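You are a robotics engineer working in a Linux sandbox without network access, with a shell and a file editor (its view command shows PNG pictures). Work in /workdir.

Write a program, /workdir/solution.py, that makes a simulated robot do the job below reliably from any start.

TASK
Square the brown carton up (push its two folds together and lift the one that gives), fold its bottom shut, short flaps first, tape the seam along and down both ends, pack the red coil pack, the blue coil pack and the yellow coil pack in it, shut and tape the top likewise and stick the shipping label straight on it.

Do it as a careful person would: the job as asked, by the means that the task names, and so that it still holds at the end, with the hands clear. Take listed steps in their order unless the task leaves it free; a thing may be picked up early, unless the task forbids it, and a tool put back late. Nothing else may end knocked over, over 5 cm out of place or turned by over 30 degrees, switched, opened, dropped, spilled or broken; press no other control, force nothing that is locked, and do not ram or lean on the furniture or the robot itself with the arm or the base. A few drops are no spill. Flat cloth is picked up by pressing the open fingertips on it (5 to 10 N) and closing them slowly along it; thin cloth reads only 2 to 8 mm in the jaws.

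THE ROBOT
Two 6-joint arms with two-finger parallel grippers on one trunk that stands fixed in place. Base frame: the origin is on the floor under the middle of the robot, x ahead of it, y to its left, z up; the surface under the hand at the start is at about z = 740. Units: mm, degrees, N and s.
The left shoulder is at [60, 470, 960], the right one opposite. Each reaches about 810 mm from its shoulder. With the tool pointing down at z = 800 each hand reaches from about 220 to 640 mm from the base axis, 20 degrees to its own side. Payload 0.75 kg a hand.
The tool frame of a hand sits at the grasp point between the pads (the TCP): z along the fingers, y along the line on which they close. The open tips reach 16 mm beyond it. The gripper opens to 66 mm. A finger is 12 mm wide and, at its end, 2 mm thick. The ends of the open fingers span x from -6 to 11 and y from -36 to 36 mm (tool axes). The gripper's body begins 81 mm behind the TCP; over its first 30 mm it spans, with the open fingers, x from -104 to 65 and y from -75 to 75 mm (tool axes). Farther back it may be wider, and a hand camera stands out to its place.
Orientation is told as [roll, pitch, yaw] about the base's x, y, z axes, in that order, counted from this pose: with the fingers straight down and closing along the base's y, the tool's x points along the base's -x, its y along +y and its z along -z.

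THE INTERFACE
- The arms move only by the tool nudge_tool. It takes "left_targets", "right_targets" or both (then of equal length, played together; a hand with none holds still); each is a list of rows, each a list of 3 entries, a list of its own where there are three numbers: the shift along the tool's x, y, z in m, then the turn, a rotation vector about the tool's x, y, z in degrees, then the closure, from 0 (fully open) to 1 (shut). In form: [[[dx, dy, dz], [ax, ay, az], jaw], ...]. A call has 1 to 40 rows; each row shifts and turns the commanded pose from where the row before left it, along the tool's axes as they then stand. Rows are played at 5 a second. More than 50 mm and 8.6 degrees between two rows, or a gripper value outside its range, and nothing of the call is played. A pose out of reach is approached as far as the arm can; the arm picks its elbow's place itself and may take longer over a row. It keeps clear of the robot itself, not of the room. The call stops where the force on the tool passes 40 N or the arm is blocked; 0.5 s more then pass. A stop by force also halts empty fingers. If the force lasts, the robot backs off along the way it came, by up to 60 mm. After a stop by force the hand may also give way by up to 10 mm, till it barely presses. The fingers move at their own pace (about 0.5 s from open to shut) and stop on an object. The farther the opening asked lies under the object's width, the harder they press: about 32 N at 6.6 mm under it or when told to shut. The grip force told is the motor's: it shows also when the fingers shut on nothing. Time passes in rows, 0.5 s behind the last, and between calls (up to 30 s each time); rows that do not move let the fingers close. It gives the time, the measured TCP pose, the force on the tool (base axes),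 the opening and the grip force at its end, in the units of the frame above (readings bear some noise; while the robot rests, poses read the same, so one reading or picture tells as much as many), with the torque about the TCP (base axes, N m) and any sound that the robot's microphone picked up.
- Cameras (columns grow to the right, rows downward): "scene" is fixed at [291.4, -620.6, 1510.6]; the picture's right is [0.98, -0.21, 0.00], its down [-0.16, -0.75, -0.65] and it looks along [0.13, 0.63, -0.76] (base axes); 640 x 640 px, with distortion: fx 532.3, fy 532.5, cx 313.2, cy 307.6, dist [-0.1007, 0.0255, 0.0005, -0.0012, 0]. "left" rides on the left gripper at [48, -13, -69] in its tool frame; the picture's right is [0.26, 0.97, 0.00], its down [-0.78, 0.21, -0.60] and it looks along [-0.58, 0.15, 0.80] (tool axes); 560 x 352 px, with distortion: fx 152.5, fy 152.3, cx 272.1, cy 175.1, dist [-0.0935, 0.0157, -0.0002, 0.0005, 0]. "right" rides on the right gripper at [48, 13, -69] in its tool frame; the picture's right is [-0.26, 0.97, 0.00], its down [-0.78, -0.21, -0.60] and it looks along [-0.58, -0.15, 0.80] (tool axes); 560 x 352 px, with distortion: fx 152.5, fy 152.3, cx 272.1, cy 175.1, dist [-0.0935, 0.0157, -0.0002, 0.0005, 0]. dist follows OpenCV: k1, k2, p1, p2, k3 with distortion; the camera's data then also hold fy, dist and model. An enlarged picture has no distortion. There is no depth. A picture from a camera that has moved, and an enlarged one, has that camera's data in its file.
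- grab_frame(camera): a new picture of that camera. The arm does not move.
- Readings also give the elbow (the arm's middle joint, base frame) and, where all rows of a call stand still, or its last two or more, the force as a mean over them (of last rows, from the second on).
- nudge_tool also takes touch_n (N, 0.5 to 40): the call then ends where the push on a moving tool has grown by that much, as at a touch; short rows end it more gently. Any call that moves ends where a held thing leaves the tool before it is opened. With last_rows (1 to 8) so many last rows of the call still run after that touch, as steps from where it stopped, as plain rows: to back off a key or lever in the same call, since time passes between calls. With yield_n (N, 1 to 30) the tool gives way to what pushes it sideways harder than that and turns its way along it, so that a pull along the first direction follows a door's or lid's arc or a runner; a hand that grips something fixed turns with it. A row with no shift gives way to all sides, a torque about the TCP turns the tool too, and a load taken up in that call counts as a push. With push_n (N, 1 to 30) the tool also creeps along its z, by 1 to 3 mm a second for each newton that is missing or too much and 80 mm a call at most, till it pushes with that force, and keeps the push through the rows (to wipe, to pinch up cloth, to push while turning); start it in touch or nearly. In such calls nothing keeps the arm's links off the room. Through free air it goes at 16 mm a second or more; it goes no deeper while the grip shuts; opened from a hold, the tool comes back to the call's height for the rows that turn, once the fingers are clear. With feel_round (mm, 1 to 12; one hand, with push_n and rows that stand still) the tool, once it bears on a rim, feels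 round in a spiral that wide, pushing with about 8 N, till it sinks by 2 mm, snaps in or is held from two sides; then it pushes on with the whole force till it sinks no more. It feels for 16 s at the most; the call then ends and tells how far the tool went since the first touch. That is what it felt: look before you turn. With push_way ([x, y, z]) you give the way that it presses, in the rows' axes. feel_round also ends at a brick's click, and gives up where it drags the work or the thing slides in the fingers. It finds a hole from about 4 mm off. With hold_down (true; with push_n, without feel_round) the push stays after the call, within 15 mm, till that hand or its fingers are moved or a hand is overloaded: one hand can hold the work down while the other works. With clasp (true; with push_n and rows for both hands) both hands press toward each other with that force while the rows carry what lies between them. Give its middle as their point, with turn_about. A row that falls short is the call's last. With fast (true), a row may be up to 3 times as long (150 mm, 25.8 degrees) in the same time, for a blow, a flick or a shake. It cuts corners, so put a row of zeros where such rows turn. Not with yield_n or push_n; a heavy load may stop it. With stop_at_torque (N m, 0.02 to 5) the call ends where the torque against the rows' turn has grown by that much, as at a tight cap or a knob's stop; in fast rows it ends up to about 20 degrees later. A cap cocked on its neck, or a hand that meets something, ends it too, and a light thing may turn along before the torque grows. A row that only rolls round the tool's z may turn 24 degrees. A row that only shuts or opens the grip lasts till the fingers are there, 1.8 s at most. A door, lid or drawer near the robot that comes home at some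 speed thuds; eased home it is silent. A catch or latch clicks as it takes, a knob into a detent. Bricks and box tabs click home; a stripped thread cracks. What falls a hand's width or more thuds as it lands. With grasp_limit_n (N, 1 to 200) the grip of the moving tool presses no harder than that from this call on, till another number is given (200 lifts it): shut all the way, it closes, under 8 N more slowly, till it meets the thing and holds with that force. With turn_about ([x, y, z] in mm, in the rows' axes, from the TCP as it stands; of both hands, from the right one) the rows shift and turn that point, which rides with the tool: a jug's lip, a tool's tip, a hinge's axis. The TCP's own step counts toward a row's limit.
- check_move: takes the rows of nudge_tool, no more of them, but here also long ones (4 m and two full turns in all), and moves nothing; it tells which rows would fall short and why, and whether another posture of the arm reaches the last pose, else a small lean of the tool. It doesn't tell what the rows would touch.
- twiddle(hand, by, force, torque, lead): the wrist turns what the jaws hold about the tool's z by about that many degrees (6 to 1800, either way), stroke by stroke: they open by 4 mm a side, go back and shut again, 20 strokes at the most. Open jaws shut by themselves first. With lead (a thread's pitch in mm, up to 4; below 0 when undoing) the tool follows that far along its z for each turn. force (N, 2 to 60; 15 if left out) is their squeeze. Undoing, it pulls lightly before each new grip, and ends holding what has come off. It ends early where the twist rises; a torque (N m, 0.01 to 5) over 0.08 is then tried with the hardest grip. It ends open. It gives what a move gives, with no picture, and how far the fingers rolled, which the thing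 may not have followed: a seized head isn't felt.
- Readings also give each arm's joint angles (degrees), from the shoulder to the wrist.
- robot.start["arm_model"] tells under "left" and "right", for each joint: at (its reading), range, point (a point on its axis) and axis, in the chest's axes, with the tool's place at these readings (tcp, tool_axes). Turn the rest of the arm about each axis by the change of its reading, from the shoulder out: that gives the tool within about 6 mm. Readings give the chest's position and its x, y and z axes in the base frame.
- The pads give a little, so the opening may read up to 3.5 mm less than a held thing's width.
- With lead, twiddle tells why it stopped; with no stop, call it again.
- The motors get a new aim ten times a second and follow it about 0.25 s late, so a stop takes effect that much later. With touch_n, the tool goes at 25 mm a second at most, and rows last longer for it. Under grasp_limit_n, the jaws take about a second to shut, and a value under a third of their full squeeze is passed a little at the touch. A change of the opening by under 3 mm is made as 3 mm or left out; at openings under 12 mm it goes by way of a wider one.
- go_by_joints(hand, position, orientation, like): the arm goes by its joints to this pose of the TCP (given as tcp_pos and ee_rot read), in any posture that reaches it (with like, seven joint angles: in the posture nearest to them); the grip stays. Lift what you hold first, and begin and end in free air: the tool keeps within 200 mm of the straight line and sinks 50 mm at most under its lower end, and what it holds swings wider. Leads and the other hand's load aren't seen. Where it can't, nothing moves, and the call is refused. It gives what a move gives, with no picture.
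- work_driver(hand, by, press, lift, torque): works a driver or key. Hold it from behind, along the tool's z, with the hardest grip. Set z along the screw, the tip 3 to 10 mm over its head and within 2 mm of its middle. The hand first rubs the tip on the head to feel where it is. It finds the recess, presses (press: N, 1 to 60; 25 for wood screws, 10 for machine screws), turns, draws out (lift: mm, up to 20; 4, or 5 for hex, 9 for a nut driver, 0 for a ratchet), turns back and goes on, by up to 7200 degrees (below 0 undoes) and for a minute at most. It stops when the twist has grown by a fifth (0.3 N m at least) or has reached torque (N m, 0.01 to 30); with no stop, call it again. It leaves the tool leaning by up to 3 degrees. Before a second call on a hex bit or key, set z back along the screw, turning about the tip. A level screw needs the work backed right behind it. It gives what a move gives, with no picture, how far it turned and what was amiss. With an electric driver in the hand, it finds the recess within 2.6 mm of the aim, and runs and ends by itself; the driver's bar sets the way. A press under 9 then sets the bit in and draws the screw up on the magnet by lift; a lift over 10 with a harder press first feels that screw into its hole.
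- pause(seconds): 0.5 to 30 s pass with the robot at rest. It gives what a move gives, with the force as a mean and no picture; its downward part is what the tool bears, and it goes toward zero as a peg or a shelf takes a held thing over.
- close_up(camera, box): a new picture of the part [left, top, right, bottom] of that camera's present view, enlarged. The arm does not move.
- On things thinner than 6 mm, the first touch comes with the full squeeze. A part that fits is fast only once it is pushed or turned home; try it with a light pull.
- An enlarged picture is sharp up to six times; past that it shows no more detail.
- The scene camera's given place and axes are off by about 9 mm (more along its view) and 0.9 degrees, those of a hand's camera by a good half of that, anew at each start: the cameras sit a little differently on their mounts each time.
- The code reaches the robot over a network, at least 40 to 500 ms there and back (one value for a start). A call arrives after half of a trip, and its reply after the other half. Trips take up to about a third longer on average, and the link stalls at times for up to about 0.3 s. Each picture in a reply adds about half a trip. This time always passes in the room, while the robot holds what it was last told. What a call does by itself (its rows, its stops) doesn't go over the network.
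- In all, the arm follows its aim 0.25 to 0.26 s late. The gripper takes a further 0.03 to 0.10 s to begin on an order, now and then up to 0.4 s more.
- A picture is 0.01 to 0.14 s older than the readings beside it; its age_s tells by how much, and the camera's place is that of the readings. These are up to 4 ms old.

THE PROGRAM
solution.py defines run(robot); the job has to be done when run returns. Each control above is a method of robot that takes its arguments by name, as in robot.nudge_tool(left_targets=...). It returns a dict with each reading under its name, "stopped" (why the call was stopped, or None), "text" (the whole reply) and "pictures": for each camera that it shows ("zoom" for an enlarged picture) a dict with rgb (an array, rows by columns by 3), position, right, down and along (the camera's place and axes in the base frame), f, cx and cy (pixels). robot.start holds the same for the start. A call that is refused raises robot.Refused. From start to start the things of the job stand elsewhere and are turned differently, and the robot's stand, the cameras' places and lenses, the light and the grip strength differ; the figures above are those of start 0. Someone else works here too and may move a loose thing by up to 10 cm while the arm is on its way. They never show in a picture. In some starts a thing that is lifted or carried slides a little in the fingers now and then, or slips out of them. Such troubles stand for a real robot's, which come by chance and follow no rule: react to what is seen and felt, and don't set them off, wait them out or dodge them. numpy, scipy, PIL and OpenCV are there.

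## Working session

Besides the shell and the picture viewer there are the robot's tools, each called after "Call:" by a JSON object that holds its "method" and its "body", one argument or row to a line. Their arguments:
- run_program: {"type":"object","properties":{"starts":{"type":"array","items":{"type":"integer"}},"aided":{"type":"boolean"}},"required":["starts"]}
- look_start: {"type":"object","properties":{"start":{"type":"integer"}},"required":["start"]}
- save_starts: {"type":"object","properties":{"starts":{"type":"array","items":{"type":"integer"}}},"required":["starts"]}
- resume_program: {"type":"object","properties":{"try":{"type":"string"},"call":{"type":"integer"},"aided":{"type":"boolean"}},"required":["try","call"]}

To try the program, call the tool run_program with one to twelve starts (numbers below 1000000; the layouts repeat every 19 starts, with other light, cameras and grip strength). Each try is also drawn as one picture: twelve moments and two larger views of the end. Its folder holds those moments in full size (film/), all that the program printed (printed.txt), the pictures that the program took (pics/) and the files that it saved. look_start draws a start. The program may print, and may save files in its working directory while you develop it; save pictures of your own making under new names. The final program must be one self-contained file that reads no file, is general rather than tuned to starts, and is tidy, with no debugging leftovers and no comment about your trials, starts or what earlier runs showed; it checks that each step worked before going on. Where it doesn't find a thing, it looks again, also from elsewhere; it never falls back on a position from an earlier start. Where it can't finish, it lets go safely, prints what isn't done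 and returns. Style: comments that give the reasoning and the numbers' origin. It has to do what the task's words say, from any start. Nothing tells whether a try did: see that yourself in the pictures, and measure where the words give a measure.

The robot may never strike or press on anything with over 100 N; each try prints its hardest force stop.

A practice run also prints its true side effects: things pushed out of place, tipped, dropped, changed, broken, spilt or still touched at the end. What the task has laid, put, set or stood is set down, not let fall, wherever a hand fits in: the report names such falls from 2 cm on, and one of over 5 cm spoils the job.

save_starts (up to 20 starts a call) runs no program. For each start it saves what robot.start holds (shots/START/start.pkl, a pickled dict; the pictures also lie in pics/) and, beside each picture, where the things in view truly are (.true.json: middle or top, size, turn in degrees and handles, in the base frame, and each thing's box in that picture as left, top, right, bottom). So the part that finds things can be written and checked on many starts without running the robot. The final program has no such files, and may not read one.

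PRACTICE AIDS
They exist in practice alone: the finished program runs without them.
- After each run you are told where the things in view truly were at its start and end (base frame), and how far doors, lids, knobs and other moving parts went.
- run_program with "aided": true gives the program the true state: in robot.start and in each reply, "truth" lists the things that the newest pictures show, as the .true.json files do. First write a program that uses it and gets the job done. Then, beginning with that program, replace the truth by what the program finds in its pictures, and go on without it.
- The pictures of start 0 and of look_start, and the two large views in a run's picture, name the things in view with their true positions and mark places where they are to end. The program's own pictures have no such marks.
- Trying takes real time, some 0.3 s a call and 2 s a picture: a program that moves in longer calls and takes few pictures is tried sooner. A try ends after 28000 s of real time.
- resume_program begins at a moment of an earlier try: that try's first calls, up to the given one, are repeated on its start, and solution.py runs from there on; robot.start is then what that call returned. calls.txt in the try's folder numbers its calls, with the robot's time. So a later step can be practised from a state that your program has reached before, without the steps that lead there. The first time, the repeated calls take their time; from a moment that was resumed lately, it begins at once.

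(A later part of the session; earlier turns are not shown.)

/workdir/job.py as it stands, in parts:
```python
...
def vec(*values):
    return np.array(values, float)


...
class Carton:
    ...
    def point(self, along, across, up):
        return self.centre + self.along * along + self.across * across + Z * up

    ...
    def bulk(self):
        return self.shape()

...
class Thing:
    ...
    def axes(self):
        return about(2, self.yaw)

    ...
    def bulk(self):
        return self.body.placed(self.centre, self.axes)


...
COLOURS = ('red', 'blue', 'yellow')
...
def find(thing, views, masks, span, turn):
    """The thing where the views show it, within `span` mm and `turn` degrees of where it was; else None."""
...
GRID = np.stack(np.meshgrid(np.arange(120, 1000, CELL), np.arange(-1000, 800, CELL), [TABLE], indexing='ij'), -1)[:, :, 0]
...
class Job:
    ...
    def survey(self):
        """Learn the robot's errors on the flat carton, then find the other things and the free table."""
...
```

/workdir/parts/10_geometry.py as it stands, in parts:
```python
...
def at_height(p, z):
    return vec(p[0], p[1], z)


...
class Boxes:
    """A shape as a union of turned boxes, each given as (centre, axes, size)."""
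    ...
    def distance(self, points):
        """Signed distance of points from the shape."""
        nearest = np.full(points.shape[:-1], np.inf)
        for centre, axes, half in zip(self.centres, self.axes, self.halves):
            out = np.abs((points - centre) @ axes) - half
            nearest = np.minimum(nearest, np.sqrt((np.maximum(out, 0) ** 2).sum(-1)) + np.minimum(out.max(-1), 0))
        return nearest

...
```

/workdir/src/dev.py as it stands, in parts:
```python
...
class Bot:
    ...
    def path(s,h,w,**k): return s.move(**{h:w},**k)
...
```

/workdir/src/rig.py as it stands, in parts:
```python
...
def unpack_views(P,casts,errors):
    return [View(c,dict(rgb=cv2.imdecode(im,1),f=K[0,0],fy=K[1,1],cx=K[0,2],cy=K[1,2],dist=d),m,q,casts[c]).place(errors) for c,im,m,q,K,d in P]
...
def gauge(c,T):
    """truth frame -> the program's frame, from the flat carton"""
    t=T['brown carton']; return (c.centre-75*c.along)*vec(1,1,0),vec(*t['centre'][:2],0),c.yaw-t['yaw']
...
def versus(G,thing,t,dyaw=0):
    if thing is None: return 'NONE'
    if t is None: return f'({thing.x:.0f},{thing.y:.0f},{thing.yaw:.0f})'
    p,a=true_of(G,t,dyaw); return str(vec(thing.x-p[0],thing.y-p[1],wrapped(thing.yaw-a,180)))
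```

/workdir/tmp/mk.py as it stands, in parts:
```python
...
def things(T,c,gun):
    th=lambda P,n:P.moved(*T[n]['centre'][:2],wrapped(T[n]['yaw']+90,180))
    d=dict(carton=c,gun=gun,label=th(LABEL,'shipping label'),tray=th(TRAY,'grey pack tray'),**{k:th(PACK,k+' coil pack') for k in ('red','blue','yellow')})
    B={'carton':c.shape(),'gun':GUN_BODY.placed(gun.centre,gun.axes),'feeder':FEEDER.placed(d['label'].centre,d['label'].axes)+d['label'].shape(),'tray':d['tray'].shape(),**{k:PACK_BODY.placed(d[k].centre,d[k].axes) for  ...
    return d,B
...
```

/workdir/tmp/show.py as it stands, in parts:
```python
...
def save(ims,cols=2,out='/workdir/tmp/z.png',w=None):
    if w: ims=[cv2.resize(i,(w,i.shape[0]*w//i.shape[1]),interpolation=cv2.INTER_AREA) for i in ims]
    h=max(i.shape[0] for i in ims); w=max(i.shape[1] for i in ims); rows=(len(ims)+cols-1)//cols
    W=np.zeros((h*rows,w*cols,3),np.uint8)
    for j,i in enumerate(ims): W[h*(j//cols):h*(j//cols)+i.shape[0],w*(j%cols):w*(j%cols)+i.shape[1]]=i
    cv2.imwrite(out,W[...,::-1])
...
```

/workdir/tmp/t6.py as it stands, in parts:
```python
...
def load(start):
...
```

Call:
{"method": "run_program", "body": {
  "starts": [0,1,3,7,8,13,14,15],
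  "aided": true
}}

```text
start 0: the program ran to its end; ended at 114 s after 43 calls; force stops 0; side effects: none; picture: runs/069_start0/film.png
truly, at the start (base frame, mm): brown carton middle [365.0, -100.0, 742.0], turned -88.0 degrees; red coil pack middle [360.0, 329.0, 766.0], turned -102.0 degrees; brown carton inside top [320.0, -102.0, 819.0], turned -88.0 degrees; blue coil pack middle [339.0, 244.0, 766.0], turned -105.0 degrees; yellow coil pack middle [318.0, 158.0, 766.0], turned -102.0 degrees; shipping label middle [567.0, -227.0, 815.0], turned -78.0 degrees; grey pack tray middle [339.0, 244.0, 747.0], turned -104.0 degrees; brown carton left wall middle [363.0, -65.0, 749.0], turned to 2.0 degrees (shut 90.0, open 0.0); brown carton left bottom flap middle [279.0, -68.0, 749.0], turned to 0.0 degrees (shut 90.0, open 0.0); brown carton front bottom flap middle [276.0, -103.0, 742.0], turned to 0.0 degrees (shut 90.0, open 0.0); brown carton left top flap middle [448.0, -61.0, 749.0], turned to 0.0 degrees (shut 90.0, open 0.0); brown carton back wall middle [370.0, -249.0, 751.0], turned to 178.0 degrees (shut 90.0, open 0.0); brown carton front top flap middle [454.0, -96.0, 742.0], turned to 0.0 degrees (shut 90.0, open 0.0); brown carton back bottom flap middle [282.0, -253.0, 751.0], turned to 0.0 degrees (shut 90.0, open 0.0); brown carton back top flap middle [459.0, -246.0, 751.0], turned to 0.0 degrees (shut 90.0, open 0.0); brown carton right wall middle [372.0, -285.0, 744.0], turned to 2.0 degrees (shut 90.0, open 0.0)
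truly, at the end (base frame, mm): brown carton middle [365.0, -100.0, 742.0], turned -88.0 degrees; red coil pack middle [360.0, 329.0, 766.0], turned -102.0 degrees; brown carton inside top [320.0, -102.0, 819.0], turned -88.0 degrees; blue coil pack middle [339.0, 244.0, 766.0], turned -105.0 degrees; yellow coil pack middle [318.0, 158.0, 766.0], turned -102.0 degrees; shipping label middle [567.0, -227.0, 815.0], turned -78.0 degrees; label feeder middle [592.0, -222.0, 777.0], turned -78.0 degrees; grey pack tray middle [339.0, 244.0, 747.0], turned -104.0 degrees; brown carton right top flap middle [457.0, -281.0, 744.0], turned to -0.0 degrees (shut 90.0, open 0.0); brown carton back top flap middle [459.0, -246.0, 751.0], turned to 0.0 degrees (shut 90.0, open 0.0); blue work shirt middle [576.0, 338.0, 784.0], its own corners (two of the hem, then the upper outer ends) [[483.0, 330.0, 743.0], [586.0, 355.0, 742.0], [495.0, 214.0, 752.0], [508.0, 397.0, 741.0]], the middle of its top edge [684.0, 306.0, 745.0], 12% lying open; brown carton right wall middle [372.0, -285.0, 744.0], turned to 2.0 degrees (shut 90.0, open 0.0); brown carton back wall middle [370.0, -249.0, 751.0], turned to 178.0 degrees (shut 90.0, open 0.0); grey work shirt middle [588.0, -571.0, 786.0], its own corners (two of the hem, then the upper outer ends) [[683.0, -613.0, 742.0], [654.0, -595.0, 741.0], [685.0, -532.0, 770.0], [683.0, -544.0, 744.0]], the middle of its top edge [530.0, -549.0, 820.0], 12% lying open; red tape gun middle [368.0, -510.0, 769.0], turned -104.0 degrees; brown carton front top flap middle [454.0, -96.0, 742.0], turned to 0.0 degrees (shut 90.0, open 0.0)
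truly, parts that move: brown carton left wall turns from 90 (shut) to 0 (open) degrees: 2 at the start, 2 to 2 on the way, 2 at the end; brown carton left bottom flap turns from 90 (shut) to 0 (open) degrees: 0 at the start, 0 to 0 on the way, 0 at the end; brown carton front bottom flap turns from 90 (shut) to 0 (open) degrees: 0 at the start, 0 to 0 on the way, 0 at the end; brown carton left top flap turns from 90 (shut) to 0 (open) degrees: 0 at the start, 0 to 0 on the way, 0 at the end; brown carton back wall turns from 90 (shut) to 0 (open) degrees: 178 at the start, 178 to 178 on the way, 178 at the end; brown carton front top flap turns from 90 (shut) to 0 (open) degrees: 0 at the start, 0 to 0 on the way, 0 at the end; brown carton back bottom flap turns from 90 (shut) to 0 (open) degrees: 0 at the start, 0 to 0 on the way, 0 at the end; brown carton back top flap turns from 90 (shut) to 0 (open) degrees: 0 at the start, 0 to 0 on the way, 0 at the end

start 1: the program ran to its end; ended at 110 s after 44 calls; force stops 0; side effects: none; picture: runs/069_start1/film.png
truly, at the start (base frame, mm): brown carton middle [397.0, -78.0, 742.0], turned -102.0 degrees; red coil pack middle [388.0, 315.0, 766.0], turned -95.0 degrees; brown carton inside top [354.0, -69.0, 818.0], turned -102.0 degrees; blue coil pack middle [378.0, 228.0, 766.0], turned -98.0 degrees; yellow coil pack middle [367.0, 141.0, 766.0], turned -95.0 degrees; shipping label middle [640.0, -225.0, 815.0], turned -85.0 degrees; brown carton left bottom flap middle [322.0, -26.0, 748.0], turned to 0.0 degrees (shut 90.0, open 0.0); brown carton front bottom flap middle [310.0, -60.0, 742.0], turned to 0.0 degrees (shut 90.0, open 0.0); brown carton left wall middle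 [405.0, -44.0, 748.0], turned to 2.0 degrees (shut 90.0, open 0.0); brown carton back bottom flap middle [279.0, -206.0, 751.0], turned to 0.0 degrees (shut 90.0, open 0.0); brown carton back wall middle [365.0, -225.0, 751.0], turned to 178.0 degrees (shut 90.0, open 0.0); brown carton left top flap middle [488.0, -62.0, 748.0], turned to 0.0 degrees (shut 90.0, open 0.0); brown carton front top flap middle [484.0, -97.0, 742.0], turned to 0.0 degrees (shut 90.0, open 0.0); brown carton back top flap middle [452.0, -244.0, 751.0], turned to 0.0 degrees (shut 90.0, open 0.0); grey pack tray middle [378.0, 228.0, 747.0], turned -97.0 degrees; label feeder middle [666.0, -223.0, 777.0], turned -85.0 degrees
truly, at the end (base frame, mm): brown carton middle [397.0, -78.0, 742.0], turned -102.0 degrees; red coil pack middle [388.0, 315.0, 766.0], turned -95.0 degrees; brown carton inside top [354.0, -69.0, 818.0], turned -102.0 degrees; blue coil pack middle [378.0, 228.0, 766.0], turned -98.0 degrees; yellow coil pack middle [367.0, 141.0, 766.0], turned -95.0 degrees; shipping label middle [640.0, -225.0, 815.0], turned -85.0 degrees; grey pack tray middle [378.0, 228.0, 747.0], turned -97.0 degrees; label feeder middle [666.0, -223.0, 777.0], turned -85.0 degrees; brown carton back top flap middle [452.0, -244.0, 751.0], turned to 0.0 degrees (shut 90.0, open 0.0); blue work shirt middle [626.0, 338.0, 784.0], its own corners (two of the hem, then the upper outer ends) [[533.0, 330.0, 743.0], [636.0, 355.0, 742.0], [545.0, 214.0, 752.0], [558.0, 397.0, 741.0]], the middle of its top edge [734.0, 306.0, 745.0], 12% lying open; brown carton front top flap middle [484.0, -97.0, 742.0], turned to 0.0 degrees (shut 90.0, open 0.0); brown carton back wall middle [365.0,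 -225.0, 751.0], turned to 178.0 degrees (shut 90.0, open 0.0); brown carton left top flap middle [488.0, -62.0, 748.0], turned to 0.0 degrees (shut 90.0, open 0.0); brown carton left wall middle [405.0, -44.0, 748.0], turned to 2.0 degrees (shut 90.0, open 0.0); brown carton left bottom flap middle [322.0, -26.0, 748.0], turned to 0.0 degrees (shut 90.0, open 0.0); grey work shirt middle [638.0, -571.0, 786.0], its own corners (two of the hem, then the upper outer ends) [[733.0, -613.0, 742.0], [704.0, -595.0, 741.0], [735.0, -532.0, 770.0], [733.0, -544.0, 744.0]], the middle of its top edge [580.0, -549.0, 820.0], 12% lying open
truly, parts that move: brown carton left bottom flap turns from 90 (shut) to 0 (open) degrees: 0 at the start, 0 to 0 on the way, 0 at the end; brown carton front bottom flap turns from 90 (shut) to 0 (open) degrees: 0 at the start, 0 to 0 on the way, 0 at the end; brown carton left wall turns from 90 (shut) to 0 (open) degrees: 2 at the start, 2 to 2 on the way, 2 at the end; brown carton back bottom flap turns from 90 (shut) to 0 (open) degrees: 0 at the start, 0 to 0 on the way, 0 at the end; brown carton back wall turns from 90 (shut) to 0 (open) degrees: 178 at the start, 178 to 178 on the way, 178 at the end; brown carton left top flap turns from 90 (shut) to 0 (open) degrees: 0 at the start, 0 to 0 on the way, 0 at the end; brown carton front top flap turns from 90 (shut) to 0 (open) degrees: 0 at the start, 0 to 0 on the way, 0 at the end; brown carton back top flap turns from 90 (shut) to 0 (open) degrees: 0 at the start, 0 to 0 on the way, 0 at the end

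start 3: the program ran to its end; ended at 101 s after 42 calls; force stops 0; side effects: none; picture: runs/069_start3/film.png
truly, at the start (base frame, mm): red coil pack middle [395.0, 283.0, 766.0], turned -102.0 degrees; brown carton inside top [404.0, -73.0, 818.0], turned -113.0 degrees; blue coil pack middle [375.0, 197.0, 766.0], turned -104.0 degrees; yellow coil pack middle [354.0, 112.0, 766.0], turned -101.0 degrees; shipping label middle [590.0, -368.0, 815.0], turned -100.0 degrees; grey pack tray middle [375.0, 197.0, 747.0], turned -103.0 degrees; brown carton back bottom flap middle [305.0, -194.0, 751.0], turned to 0.0 degrees (shut 90.0, open 0.0); brown carton right bottom flap middle [295.0, -228.0, 744.0], turned to -0.0 degrees (shut 90.0, open 0.0); brown carton back wall middle [387.0, -229.0, 751.0], turned to 178.0 degrees (shut 90.0, open 0.0); brown carton left bottom flap middle [381.0, -25.0, 748.0], turned to 0.0 degrees (shut 90.0, open 0.0); brown carton right wall middle [374.0, -261.0, 744.0], turned to 2.0 degrees (shut 90.0, open 0.0); brown carton front bottom flap middle [363.0, -56.0, 742.0], turned to 0.0 degrees (shut 90.0, open 0.0); brown carton back top flap middle [469.0, -263.0, 751.0], turned to 0.0 degrees (shut 90.0, open 0.0); brown carton left wall middle [459.0, -58.0, 748.0], turned to 2.0 degrees (shut 90.0, open 0.0); brown carton right top flap middle [452.0, -294.0, 744.0], turned to -0.0 degrees (shut 90.0, open 0.0); brown carton front top flap middle [527.0, -125.0, 742.0], turned to 0.0 degrees (shut 90.0, open 0.0)
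truly, at the end (base frame, mm): brown carton middle [445.0, -91.0, 742.0], turned -113.0 degrees; red coil pack middle [395.0, 283.0, 766.0], turned -102.0 degrees; brown carton inside top [404.0, -73.0, 818.0], turned -113.0 degrees; blue coil pack middle [375.0, 197.0, 766.0], turned -104.0 degrees; yellow coil pack middle [354.0, 112.0, 766.0], turned -101.0 degrees; shipping label middle [590.0, -368.0, 815.0], turned -100.0 degrees; label feeder middle [616.0, -372.0, 777.0], turned -100.0 degrees; grey pack tray middle [375.0, 197.0, 747.0], turned -103.0 degrees; blue work shirt middle [626.0, 288.0, 784.0], its own corners (two of the hem, then the upper outer ends) [[533.0, 280.0, 743.0], [636.0, 305.0, 742.0], [545.0, 164.0, 752.0], [558.0, 347.0, 741.0]], the middle of its top edge [734.0, 256.0, 745.0], 12% lying open; grey work shirt middle [638.0, -621.0, 786.0], its own corners (two of the hem, then the upper outer ends) [[733.0, -663.0, 742.0], [704.0, -645.0, 741.0], [735.0, -582.0, 770.0], [733.0, -594.0, 744.0]], the middle of its top edge [580.0, -599.0, 820.0], 12% lying open; brown carton right top flap middle [452.0, -294.0, 744.0], turned to -0.0 degrees (shut 90.0, open 0.0); brown carton back top flap middle [469.0, -263.0, 751.0], turned to 0.0 degrees (shut 90.0, open 0.0); brown carton left bottom flap middle [381.0, -25.0, 748.0], turned to 0.0 degrees (shut 90.0, open 0.0); brown carton left wall middle [459.0, -58.0, 748.0], turned to 2.0 degrees (shut 90.0, open 0.0); red tape gun middle [381.0, -532.0, 769.0], turned -104.0 degrees; brown carton front bottom flap middle [363.0, -56.0, 742.0], turned to 0.0 degrees (shut 90.0, open 0.0)
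truly, parts that move: brown carton back bottom flap turns from 90 (shut) to 0 (open) degrees: 0 at the start, 0 to 0 on the way, 0 at the end; brown carton right bottom flap turns from 90 (shut) to 0 (open) degrees: -0 at the start, -0 to -0 on the way, -0 at the end; brown carton back wall turns from 90 (shut) to 0 (open) degrees: 178 at the start, 178 to 178 on the way, 178 at the end; brown carton left bottom flap turns from 90 (shut) to 0 (open) degrees: 0 at the start, 0 to 0 on the way, 0 at the end; brown carton right wall turns from 90 (shut) to 0 (open) degrees: 2 at the start, 2 to 2 on the way, 2 at the end; brown carton front bottom flap turns from 90 (shut) to 0 (open) degrees: 0 at the start, 0 to 0 on the way, 0 at the end; brown carton back top flap turns from 90 (shut) to 0 (open) degrees: 0 at the start, 0 to 0 on the way, 0 at the end; brown carton left wall turns from 90 (shut) to 0 (open) degrees: 2 at the start, 2 to 2 on the way, 2 at the end

start 7: the program ran to its end; ended at 119 s after 45 calls; force stops 0; side effects: none; picture: runs/069_start7/film.png
truly, at the start (base frame, mm): red coil pack middle [399.0, 278.0, 766.0], turned -89.0 degrees; brown carton inside top [374.0, -125.0, 818.0], turned -90.0 degrees; blue coil pack middle [399.0, 190.0, 766.0], turned -91.0 degrees; yellow coil pack middle [399.0, 102.0, 766.0], turned -88.0 degrees; shipping label middle [633.0, -335.0, 815.0], turned -90.0 degrees; brown carton left bottom flap middle [334.0, -90.0, 748.0], turned to 0.0 degrees (shut 90.0, open 0.0); brown carton front bottom flap middle [330.0, -125.0, 742.0], turned to 0.0 degrees (shut 90.0, open 0.0); grey pack tray middle [399.0, 190.0, 747.0], turned -90.0 degrees; brown carton left wall middle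 [419.0, -90.0, 748.0], turned to 2.0 degrees (shut 90.0, open 0.0); brown carton back bottom flap middle [330.0, -275.0, 751.0], turned to 0.0 degrees (shut 90.0, open 0.0); brown carton back wall middle [419.0, -275.0, 751.0], turned to 178.0 degrees (shut 90.0, open 0.0); brown carton right bottom flap middle [334.0, -310.0, 744.0], turned to -0.0 degrees (shut 90.0, open 0.0); brown carton left top flap middle [504.0, -90.0, 748.0], turned to 0.0 degrees (shut 90.0, open 0.0); brown carton right wall middle [419.0, -310.0, 744.0], turned to 2.0 degrees (shut 90.0, open 0.0); brown carton front top flap middle [508.0, -125.0, 742.0], turned to 0.0 degrees (shut 90.0, open 0.0); brown carton back top flap middle [508.0, -275.0, 751.0], turned to 0.0 degrees (shut 90.0, open 0.0)
truly, at the end (base frame, mm): brown carton middle [419.0, -125.0, 742.0], turned -90.0 degrees; red coil pack middle [399.0, 278.0, 766.0], turned -89.0 degrees; brown carton inside top [374.0, -125.0, 818.0], turned -90.0 degrees; blue coil pack middle [399.0, 190.0, 766.0], turned -91.0 degrees; yellow coil pack middle [399.0, 102.0, 766.0], turned -88.0 degrees; shipping label middle [633.0, -335.0, 815.0], turned -90.0 degrees; blue work shirt middle [626.0, 288.0, 784.0], its own corners (two of the hem, then the upper outer ends) [[533.0, 280.0, 743.0], [636.0, 305.0, 742.0], [545.0, 164.0, 752.0], [558.0, 347.0, 741.0]], the middle of its top edge [734.0, 256.0, 745.0], 12% lying open; grey pack tray middle [399.0, 190.0, 747.0], turned -90.0 degrees; label feeder middle [659.0, -335.0, 777.0], turned -90.0 degrees; brown carton back top flap middle [508.0, -275.0, 751.0], turned to 0.0 degrees (shut 90.0, open 0.0); brown carton right top flap middle [504.0, -310.0, 744.0], turned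 to -0.0 degrees (shut 90.0, open 0.0); brown carton right wall middle [419.0, -310.0, 744.0], turned to 2.0 degrees (shut 90.0, open 0.0); brown carton back wall middle [419.0, -275.0, 751.0], turned to 178.0 degrees (shut 90.0, open 0.0); brown carton front top flap middle [508.0, -125.0, 742.0], turned to 0.0 degrees (shut 90.0, open 0.0); grey work shirt middle [638.0, -621.0, 786.0], its own corners (two of the hem, then the upper outer ends) [[733.0, -663.0, 742.0], [704.0, -645.0, 741.0], [735.0, -582.0, 770.0], [733.0, -594.0, 744.0]], the middle of its top edge [580.0, -599.0, 820.0], 12% lying open; brown carton right bottom flap middle [334.0, -310.0, 744.0], turned to -0.0 degrees (shut 90.0, open 0.0)
truly, parts that move: brown carton left bottom flap turns from 90 (shut) to 0 (open) degrees: 0 at the start, 0 to 0 on the way, 0 at the end; brown carton front bottom flap turns from 90 (shut) to 0 (open) degrees: 0 at the start, 0 to 0 on the way, 0 at the end; brown carton left wall turns from 90 (shut) to 0 (open) degrees: 2 at the start, 2 to 2 on the way, 2 at the end; brown carton back bottom flap turns from 90 (shut) to 0 (open) degrees: 0 at the start, 0 to 0 on the way, 0 at the end; brown carton back wall turns from 90 (shut) to 0 (open) degrees: 178 at the start, 178 to 178 on the way, 178 at the end; brown carton right bottom flap turns from 90 (shut) to 0 (open) degrees: -0 at the start, -0 to -0 on the way, -0 at the end; brown carton left top flap turns from 90 (shut) to 0 (open) degrees: 0 at the start, 0 to 0 on the way, 0 at the end; brown carton right wall turns from 90 (shut) to 0 (open) degrees: 2 at the start, 2 to 2 on the way, 2 at the end

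start 8: the program ran to its end; ended at 112 s after 44 calls; force stops 0; side effects: none; picture: runs/069_start8/film.png
truly, at the start (base frame, mm): brown carton middle [436.0, -61.0, 742.0], turned -108.0 degrees; red coil pack middle [438.0, 366.0, 766.0], turned -88.0 degrees; brown carton inside top [393.0, -47.0, 819.0], turned -108.0 degrees; blue coil pack middle [439.0, 278.0, 766.0], turned -90.0 degrees; yellow coil pack middle [439.0, 190.0, 766.0], turned -87.0 degrees; shipping label middle [621.0, -232.0, 815.0], turned -60.0 degrees; brown carton back bottom flap middle [305.0, -176.0, 751.0], turned to 0.0 degrees (shut 90.0, open 0.0); brown carton back wall middle [390.0, -203.0, 751.0], turned to 178.0 degrees (shut 90.0, open 0.0); brown carton front bottom flap middle [351.0, -33.0, 742.0], turned to 0.0 degrees (shut 90.0, open 0.0); brown carton left bottom flap middle [366.0, -1.0, 749.0], turned to 0.0 degrees (shut 90.0, open 0.0); brown carton left wall middle [446.0, -27.0, 749.0], turned to 2.0 degrees (shut 90.0, open 0.0); brown carton back top flap middle [474.0, -231.0, 751.0], turned to 0.0 degrees (shut 90.0, open 0.0); brown carton front top flap middle [520.0, -88.0, 742.0], turned to 0.0 degrees (shut 90.0, open 0.0); brown carton left top flap middle [527.0, -53.0, 749.0], turned to 0.0 degrees (shut 90.0, open 0.0); grey pack tray middle [439.0, 278.0, 747.0], turned -89.0 degrees; label feeder middle [643.0, -219.0, 777.0], turned -60.0 degrees
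truly, at the end (base frame, mm): brown carton middle [436.0, -61.0, 742.0], turned -108.0 degrees; red coil pack middle [438.0, 366.0, 766.0], turned -88.0 degrees; brown carton inside top [393.0, -47.0, 819.0], turned -108.0 degrees; blue coil pack middle [439.0, 278.0, 766.0], turned -90.0 degrees; yellow coil pack middle [439.0, 190.0, 766.0], turned -87.0 degrees; shipping label middle [621.0, -232.0, 815.0], turned -60.0 degrees; label feeder middle [643.0, -219.0, 777.0], turned -60.0 degrees; grey pack tray middle [439.0, 278.0, 747.0], turned -89.0 degrees; blue work shirt middle [626.0, 388.0, 784.0], its own corners (two of the hem, then the upper outer ends) [[533.0, 380.0, 743.0], [636.0, 405.0, 742.0], [545.0, 264.0, 752.0], [558.0, 447.0, 741.0]], the middle of its top edge [734.0, 356.0, 745.0], 12% lying open; brown carton back top flap middle [474.0, -231.0, 751.0], turned to 0.0 degrees (shut 90.0, open 0.0); brown carton back wall middle [390.0, -203.0, 751.0], turned to 178.0 degrees (shut 90.0, open 0.0); grey work shirt middle [638.0, -521.0, 786.0], its own corners (two of the hem, then the upper outer ends) [[733.0, -563.0, 742.0], [704.0, -545.0, 741.0], [735.0, -482.0, 770.0], [733.0, -494.0, 744.0]], the middle of its top edge [580.0, -499.0, 820.0], 12% lying open; brown carton front top flap middle [520.0, -88.0, 742.0], turned to 0.0 degrees (shut 90.0, open 0.0); brown carton left top flap middle [527.0, -53.0, 749.0], turned to 0.0 degrees (shut 90.0, open 0.0); red tape gun middle [389.0, -451.0, 769.0], turned -102.0 degrees; brown carton left wall middle [446.0, -27.0, 749.0], turned to 2.0 degrees (shut 90.0, open 0.0)
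truly, parts that move: brown carton back bottom flap turns from 90 (shut) to 0 (open) degrees: 0 at the start, 0 to 0 on the way, 0 at the end; brown carton back wall turns from 90 (shut) to 0 (open) degrees: 178 at the start, 178 to 178 on the way, 178 at the end; brown carton front bottom flap turns from 90 (shut) to 0 (open) degrees: 0 at the start, 0 to 0 on the way, 0 at the end; brown carton left bottom flap turns from 90 (shut) to 0 (open) degrees: 0 at the start, 0 to 0 on the way, 0 at the end; brown carton left wall turns from 90 (shut) to 0 (open) degrees: 2 at the start, 2 to 2 on the way, 2 at the end; brown carton back top flap turns from 90 (shut) to 0 (open) degrees: 0 at the start, 0 to 0 on the way, 0 at the end; brown carton front top flap turns from 90 (shut) to 0 (open) degrees: 0 at the start, 0 to 0 on the way, 0 at the end; brown carton left top flap turns from 90 (shut) to 0 (open) degrees: 0 at the start, 0 to 0 on the way, 0 at the end

start 13: the program ran to its end; ended at 119 s after 44 calls; force stops 0; side effects: none; picture: runs/069_start13/film.png
truly, at the start (base frame, mm): brown carton middle [407.0, -40.0, 742.0], turned -97.0 degrees; red coil pack middle [354.0, 327.0, 766.0], turned -93.0 degrees; brown carton inside top [362.0, -34.0, 818.0], turned -97.0 degrees; blue coil pack middle [347.0, 239.0, 766.0], turned -95.0 degrees; yellow coil pack middle [341.0, 152.0, 766.0], turned -92.0 degrees; shipping label middle [568.0, -321.0, 815.0], turned -94.0 degrees; grey pack tray middle [347.0, 239.0, 747.0], turned -94.0 degrees; brown carton back bottom flap middle [300.0, -177.0, 751.0], turned to 0.0 degrees (shut 90.0, open 0.0); brown carton back wall middle [388.0, -189.0, 751.0], turned to 178.0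 degrees (shut 90.0, open 0.0); brown carton front bottom flap middle [318.0, -29.0, 742.0], turned to 0.0 degrees (shut 90.0, open 0.0); brown carton left bottom flap middle [327.0, 6.0, 748.0], turned to 0.0 degrees (shut 90.0, open 0.0); brown carton left wall middle [411.0, -5.0, 748.0], turned to 2.0 degrees (shut 90.0, open 0.0); brown carton back top flap middle [476.0, -200.0, 751.0], turned to 0.0 degrees (shut 90.0, open 0.0); brown carton front top flap middle [495.0, -51.0, 742.0], turned to 0.0 degrees (shut 90.0, open 0.0); brown carton left top flap middle [495.0, -16.0, 748.0], turned to 0.0 degrees (shut 90.0, open 0.0); blue work shirt middle [576.0, 338.0, 784.0], its own corners (two of the hem, then the upper outer ends) [[483.0, 330.0, 743.0], [586.0, 355.0, 742.0], [495.0, 214.0, 752.0], [508.0, 397.0, 741.0]], the middle of its top edge [684.0, 306.0, 745.0], 12% lying open
truly, at the end (base frame, mm): brown carton middle [407.0, -40.0, 742.0], turned -97.0 degrees; red coil pack middle [354.0, 327.0, 766.0], turned -93.0 degrees; brown carton inside top [362.0, -34.0, 818.0], turned -97.0 degrees; blue coil pack middle [347.0, 239.0, 766.0], turned -95.0 degrees; yellow coil pack middle [341.0, 152.0, 766.0], turned -92.0 degrees; shipping label middle [568.0, -321.0, 815.0], turned -94.0 degrees; grey pack tray middle [347.0, 239.0, 747.0], turned -94.0 degrees; label feeder middle [594.0, -323.0, 777.0], turned -94.0 degrees; brown carton back top flap middle [476.0, -200.0, 751.0], turned to 0.0 degrees (shut 90.0, open 0.0); blue work shirt middle [576.0, 338.0, 784.0], its own corners (two of the hem, then the upper outer ends) [[483.0, 330.0, 743.0], [586.0, 355.0, 742.0], [495.0, 214.0, 752.0], [508.0, 397.0, 741.0]], the middle of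 its top edge [684.0, 306.0, 745.0], 12% lying open; brown carton back wall middle [388.0, -189.0, 751.0], turned to 178.0 degrees (shut 90.0, open 0.0); brown carton left bottom flap middle [327.0, 6.0, 748.0], turned to 0.0 degrees (shut 90.0, open 0.0); brown carton left wall middle [411.0, -5.0, 748.0], turned to 2.0 degrees (shut 90.0, open 0.0); brown carton front top flap middle [495.0, -51.0, 742.0], turned to 0.0 degrees (shut 90.0, open 0.0); brown carton left top flap middle [495.0, -16.0, 748.0], turned to 0.0 degrees (shut 90.0, open 0.0); brown carton back bottom flap middle [300.0, -177.0, 751.0], turned to 0.0 degrees (shut 90.0, open 0.0)
truly, parts that move: brown carton back bottom flap turns from 90 (shut) to 0 (open) degrees: 0 at the start, 0 to 0 on the way, 0 at the end; brown carton back wall turns from 90 (shut) to 0 (open) degrees: 178 at the start, 178 to 178 on the way, 178 at the end; brown carton front bottom flap turns from 90 (shut) to 0 (open) degrees: 0 at the start, 0 to 0 on the way, 0 at the end; brown carton left bottom flap turns from 90 (shut) to 0 (open) degrees: 0 at the start, 0 to 0 on the way, 0 at the end; brown carton left wall turns from 90 (shut) to 0 (open) degrees: 2 at the start, 2 to 2 on the way, 2 at the end; brown carton back top flap turns from 90 (shut) to 0 (open) degrees: 0 at the start, 0 to 0 on the way, 0 at the end; brown carton front top flap turns from 90 (shut) to 0 (open) degrees: 0 at the start, 0 to 0 on the way, 0 at the end; brown carton left top flap turns from 90 (shut) to 0 (open) degrees: 0 at the start, 0 to 0 on the way, 0 at the end

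start 14: the program ran to its end; ended at 102 s after 42 calls; force stops 0; side effects: none; picture: runs/069_start14/film.png
truly, at the start (base frame, mm): brown carton middle [472.0, -173.0, 742.0], turned -104.0 degrees; red coil pack middle [475.0, 210.0, 766.0], turned -95.0 degrees; brown carton inside top [429.0, -163.0, 818.0], turned -104.0 degrees; blue coil pack middle [465.0, 123.0, 766.0], turned -97.0 degrees; yellow coil pack middle [455.0, 35.0, 766.0], turned -94.0 degrees; shipping label middle [683.0, -325.0, 815.0], turned -75.0 degrees; brown carton back bottom flap middle [351.0, -298.0, 751.0], turned to 0.0 degrees (shut 90.0, open 0.0); brown carton front bottom flap middle [386.0, -152.0, 742.0], turned to 0.0 degrees (shut 90.0, open 0.0); brown carton left bottom flap middle [398.0, -119.0, 748.0], turned to 0.0 degrees (shut 90.0, open 0.0); brown carton back wall middle [437.0, -319.0, 751.0], turned to 178.0 degrees (shut 90.0, open 0.0); brown carton left wall middle [481.0, -139.0, 748.0], turned to 2.0 degrees (shut 90.0, open 0.0); grey pack tray middle [465.0, 123.0, 747.0], turned -96.0 degrees; brown carton back top flap middle [523.0, -340.0, 751.0], turned to 0.0 degrees (shut 90.0, open 0.0); brown carton front top flap middle [559.0, -194.0, 742.0], turned to 0.0 degrees (shut 90.0, open 0.0); brown carton left top flap middle [563.0, -159.0, 748.0], turned to 0.0 degrees (shut 90.0, open 0.0); label feeder middle [708.0, -318.0, 777.0], turned -75.0 degrees
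truly, at the end (base frame, mm): brown carton middle [472.0, -173.0, 742.0], turned -104.0 degrees; red coil pack middle [475.0, 210.0, 766.0], turned -95.0 degrees; brown carton inside top [429.0, -163.0, 818.0], turned -104.0 degrees; blue coil pack middle [465.0, 123.0, 766.0], turned -97.0 degrees; yellow coil pack middle [455.0, 35.0, 766.0], turned -94.0 degrees; shipping label middle [683.0, -325.0, 815.0], turned -75.0 degrees; grey pack tray middle [465.0, 123.0, 747.0], turned -96.0 degrees; label feeder middle [708.0, -318.0, 777.0], turned -75.0 degrees; brown carton back top flap middle [523.0, -340.0, 751.0], turned to 0.0 degrees (shut 90.0, open 0.0); blue work shirt middle [675.0, 238.0, 784.0], its own corners (two of the hem, then the upper outer ends) [[583.0, 230.0, 743.0], [686.0, 256.0, 742.0], [595.0, 114.0, 752.0], [608.0, 297.0, 741.0]], the middle of its top edge [784.0, 207.0, 745.0], 12% lying open; brown carton front top flap middle [559.0, -194.0, 742.0], turned to 0.0 degrees (shut 90.0, open 0.0); brown carton left top flap middle [563.0, -159.0, 748.0], turned to 0.0 degrees (shut 90.0, open 0.0); brown carton back wall middle [437.0, -319.0, 751.0], turned to 178.0 degrees (shut 90.0, open 0.0); brown carton left wall middle [481.0, -139.0, 748.0], turned to 2.0 degrees (shut 90.0, open 0.0); carton leaflet middle [935.0, -208.0, 873.0], turned -101.0 degrees; brown carton left bottom flap middle [398.0, -119.0, 748.0], turned to 0.0 degrees (shut 90.0, open 0.0)
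truly, parts that move: brown carton back bottom flap turns from 90 (shut) to 0 (open) degrees: 0 at the start, 0 to 0 on the way, 0 at the end; brown carton front bottom flap turns from 90 (shut) to 0 (open) degrees: 0 at the start, 0 to 0 on the way, 0 at the end; brown carton left bottom flap turns from 90 (shut) to 0 (open) degrees: 0 at the start, 0 to 0 on the way, 0 at the end; brown carton back wall turns from 90 (shut) to 0 (open) degrees: 178 at the start, 178 to 178 on the way, 178 at the end; brown carton left wall turns from 90 (shut) to 0 (open) degrees: 2 at the start, 2 to 2 on the way, 2 at the end; brown carton back top flap turns from 90 (shut) to 0 (open) degrees: 0 at the start, 0 to 0 on the way, 0 at the end; brown carton front top flap turns from 90 (shut) to 0 (open) degrees: 0 at the start, 0 to 0 on the way, 0 at the end; brown carton left top flap turns from 90 (shut) to 0 (open) degrees: 0 at the start, 0 to 0 on the way, 0 at the end

start 15: the program ran to its end; ended at 109 s after 43 calls; force stops 0; side effects: none; picture: runs/069_start15/film.png
truly, at the start (base frame, mm): brown carton middle [369.0, -75.0, 742.0], turned -90.0 degrees; red coil pack middle [349.0, 328.0, 766.0], turned -88.0 degrees; brown carton inside top [324.0, -75.0, 818.0], turned -90.0 degrees; blue coil pack middle [349.0, 240.0, 766.0], turned -91.0 degrees; yellow coil pack middle [349.0, 152.0, 766.0], turned -88.0 degrees; shipping label middle [583.0, -285.0, 815.0], turned -90.0 degrees; brown carton left wall middle [369.0, -40.0, 748.0], turned to 2.0 degrees (shut 90.0, open 0.0); brown carton front bottom flap middle [280.0, -75.0, 742.0], turned to 0.0 degrees (shut 90.0, open 0.0); brown carton left bottom flap middle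 [284.0, -40.0, 748.0], turned to 0.0 degrees (shut 90.0, open 0.0); brown carton back wall middle [369.0, -225.0, 751.0], turned to 178.0 degrees (shut 90.0, open 0.0); brown carton back bottom flap middle [280.0, -225.0, 751.0], turned to 0.0 degrees (shut 90.0, open 0.0); brown carton front top flap middle [458.0, -75.0, 742.0], turned to 0.0 degrees (shut 90.0, open 0.0); brown carton left top flap middle [454.0, -40.0, 748.0], turned to 0.0 degrees (shut 90.0, open 0.0); brown carton back top flap middle [458.0, -225.0, 751.0], turned to 0.0 degrees (shut 90.0, open 0.0); grey pack tray middle [349.0, 240.0, 747.0], turned -90.0 degrees; label feeder middle [609.0, -285.0, 777.0], turned -90.0 degrees
truly, at the end (base frame, mm): brown carton middle [369.0, -75.0, 742.0], turned -90.0 degrees; red coil pack middle [349.0, 328.0, 766.0], turned -88.0 degrees; brown carton inside top [324.0, -75.0, 818.0], turned -90.0 degrees; blue coil pack middle [349.0, 240.0, 766.0], turned -91.0 degrees; yellow coil pack middle [349.0, 152.0, 766.0], turned -88.0 degrees; shipping label middle [583.0, -285.0, 815.0], turned -90.0 degrees; grey pack tray middle [349.0, 240.0, 747.0], turned -90.0 degrees; label feeder middle [609.0, -285.0, 777.0], turned -90.0 degrees; brown carton back top flap middle [458.0, -225.0, 751.0], turned to 0.0 degrees (shut 90.0, open 0.0); blue work shirt middle [575.0, 338.0, 784.0], its own corners (two of the hem, then the upper outer ends) [[483.0, 330.0, 743.0], [586.0, 356.0, 742.0], [495.0, 214.0, 752.0], [508.0, 397.0, 741.0]], the middle of its top edge [684.0, 307.0, 745.0], 12% lying open; brown carton back wall middle [369.0, -225.0, 751.0], turned to 178.0 degrees (shut 90.0, open 0.0); brown carton front top flap middle [458.0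, -75.0, 742.0], turned to 0.0 degrees (shut 90.0, open 0.0); brown carton left top flap middle [454.0, -40.0, 748.0], turned to 0.0 degrees (shut 90.0, open 0.0); carton leaflet middle [799.0, -75.0, 873.0], turned -90.0 degrees; brown carton left wall middle [369.0, -40.0, 748.0], turned to 2.0 degrees (shut 90.0, open 0.0); brown carton back bottom flap middle [280.0, -225.0, 751.0], turned to 0.0 degrees (shut 90.0, open 0.0)
truly, parts that move: brown carton left wall turns from 90 (shut) to 0 (open) degrees: 2 at the start, 2 to 2 on the way, 2 at the end; brown carton front bottom flap turns from 90 (shut) to 0 (open) degrees: 0 at the start, 0 to 0 on the way, 0 at the end; brown carton left bottom flap turns from 90 (shut) to 0 (open) degrees: 0 at the start, 0 to 0 on the way, 0 at the end; brown carton back wall turns from 90 (shut) to 0 (open) degrees: 178 at the start, 178 to 178 on the way, 178 at the end; brown carton back bottom flap turns from 90 (shut) to 0 (open) degrees: 0 at the start, 0 to 0 on the way, 0 at the end; brown carton front top flap turns from 90 (shut) to 0 (open) degrees: 0 at the start, 0 to 0 on the way, 0 at the end; brown carton left top flap turns from 90 (shut) to 0 (open) degrees: 0 at the start, 0 to 0 on the way, 0 at the end; brown carton back top flap turns from 90 (shut) to 0 (open) degrees: 0 at the start, 0 to 0 on the way, 0 at the end
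```

```bash
cd /workdir && for s in 0 1 3 7 8 13 14 15; do echo -n "$s: "; tail -n 3 runs/069_start$s/log.txt | tr '\n' ' ' | sed 's/## checkpoint survey//; s/  */ /g'; echo; done; cat > tmp/t11.py <<'E'
import sys; sys.path.insert(0,'/workdir/src')
from rig import *
ims=[]
for s in (0,1,3,7,8,13,14,15):
    D=pickle.load(open(f'/workdir/runs/069_start{s}/survey.pkl','rb')); r=D['room']; T=D['things']; c=T['carton']; g=T['gun']
    V=unpack_views(D['views'][-3:],D['casts'],D['errors']); g=find(g,V[:1],gun_masks,30,10); G=gauge(c,D['T'])
    C=c.point(110+75,0,0); end=g.centre+g.axes@vec(-153,-18,0)-C; A=c.point(-185,0,0)
    print(s,versus(G,g,D['T'].get('red tape gun')),'handle end s,t',vec(end@c.along,end@c.across).round(),'yaw',round(g.yaw-c.yaw),'pack gap',round(min(T[k].bulk().distance(at_height(A,766)) for k in COLOURS)),'tray',round(float(T['tray'].bulk().distance(A))))
    im=np.dstack([r.from_clutter<0,r.from_table<0,sum(r.things.values(),Boxes()).distance(GRID)<13]).astype(np.uint8)*200
    ims.append(cv2.resize(im[::-1,::-1],None,fx=2,fy=2,interpolation=0))
save(ims,3)
E
python3 tmp/t11.py
```

```text
0:  call 43 t None agree [145 162 154 171 166 170 139 189 179 202 188 165 163 171 157 176 243] n 17 t None gun[-1.4 -3.6 -0.4] label[ 0.1 -1.9 -0.3] tray[0.1 4.1 0.2] red[-2. -2.7 -0.9] blue[-4.1 -0.6 -0.2] yellow[-3.8 1.1 -2.2] 
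1:  call 44 t None agree [159 144 184 136 147 158 154 213 241 147 133 244 134 161 187 174 107] n 17 t None gun[-1.1 -2.3 -0.1] label[ 1.8 -0.7 0.3] tray[-0.8 2.8 0.7] red[0.5 8. 0.1] blue[ 0.4 4.5 -0.6] yellow[-2.7 1.8 0.5] 
3:  call 42 t None agree [131 189 126 177 198 195 134 219 165 160 171 149 179 196 112 180 187] n 17 t None gun[-4.1 -3. 0.1] label[-1.8 -1.7 -0.1] tray[-2. 6. -0.] red[-0.6 1.5 0.3] blue[ 0.7 1.2 -0.1] yellow[ 1.2 1.4 -0.4] 
7:  call 45 t None agree [137 156 181 129 152 227 129 89 180 188 194 152 166 196 182 226 239] n 17 t None gun[-0.1 -3.4 0.1] label[ 0.7 -0.2 -0. ] tray[0.8 5.6 0.4] red[-5.2 1.2 -0.9] blue[-3.8 1.3 -0.3] yellow[-2.3 -0.4 -0.4] 
8:  call 44 t None agree [156 137 139 179 195 138 147 109 125 142 156 151 168 158 153 184 149] n 17 t None gun[-1.8 -2.7 0.2] label[ 1. -0.1 -0.1] tray[ 1.6 4.2 -0.3] red[ 0.8 7.6 10.6] blue[-3.2 0.8 -0.7] yellow[-0.3 1.4 1.4] 
13:  call 44 t None agree [165 152 217 199 215 186 185 92 187 198 164 197 200 175 177 181 195] n 17 t None gun[ 0.7 -4.2 0.3] label[ 2.7 -0.5 0.1] tray[-3. 4.7 0.4] red[-4.8 1.2 0.1] blue[-5.3 1.6 0. ] yellow[-5.3 1.3 -0. ] 
14:  call 42 t None agree [153 204 156 231 181 160 145 108 171 140 136 141 154 155 178 214 153] n 17 t None gun[-3.7 -3. -0.1] label[-1.5 -1.1 -0.7] tray[0.5 4.7 0.1] red[ 2.1 -3.3 0.7] blue[ 2.9 -0.4 -0.7] yellow[-1.2 1. 0.5] 
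15:  call 43 t None agree [165 154 167 149 189 163 142 109 181 182 176 190 224 175 180 184 167] n 17 t None gun[-1.2 -3.6 0.2] label[ 0.1 -0.7 0.4] tray[0. 5.5 0.9] red[-2.3 11.7 -0.5] blue[-4.6 2.3 0.2] yellow[-3.9 1.2 -1.2] 
0 [-2.7 -2.1  1.2] handle end s,t [-1.  8.] yaw -15 pack gap 110 tray 91
1 [-1.3 -1.5  1.1] handle end s,t [15. 52.] yaw 5 pack gap 82 tray 60
3 [-3.7 -1.7  1.3] handle end s,t [27. 65.] yaw 10 pack gap 110 tray 85
7 [-1.7 -1.8  1.5] handle end s,t [ 19. -44.] yaw 2 pack gap 90 tray 76
8 [-2.6 -2.2  1.3] handle end s,t [-21.  37.] yaw 7 pack gap 123 tray 104
13 [ 1.6 -3.2 -0.8] handle end s,t [ 70. -42.] yaw 0 pack gap 65 tray 36
14 [-4.4 -1.2 -1.4] handle end s,t [24. 50.] yaw 18 pack gap 72 tray 55
15 [ 0.4 -1.9 -1.7] handle end s,t [ 17. -32.] yaw -2 pack gap 92 tray 76
```

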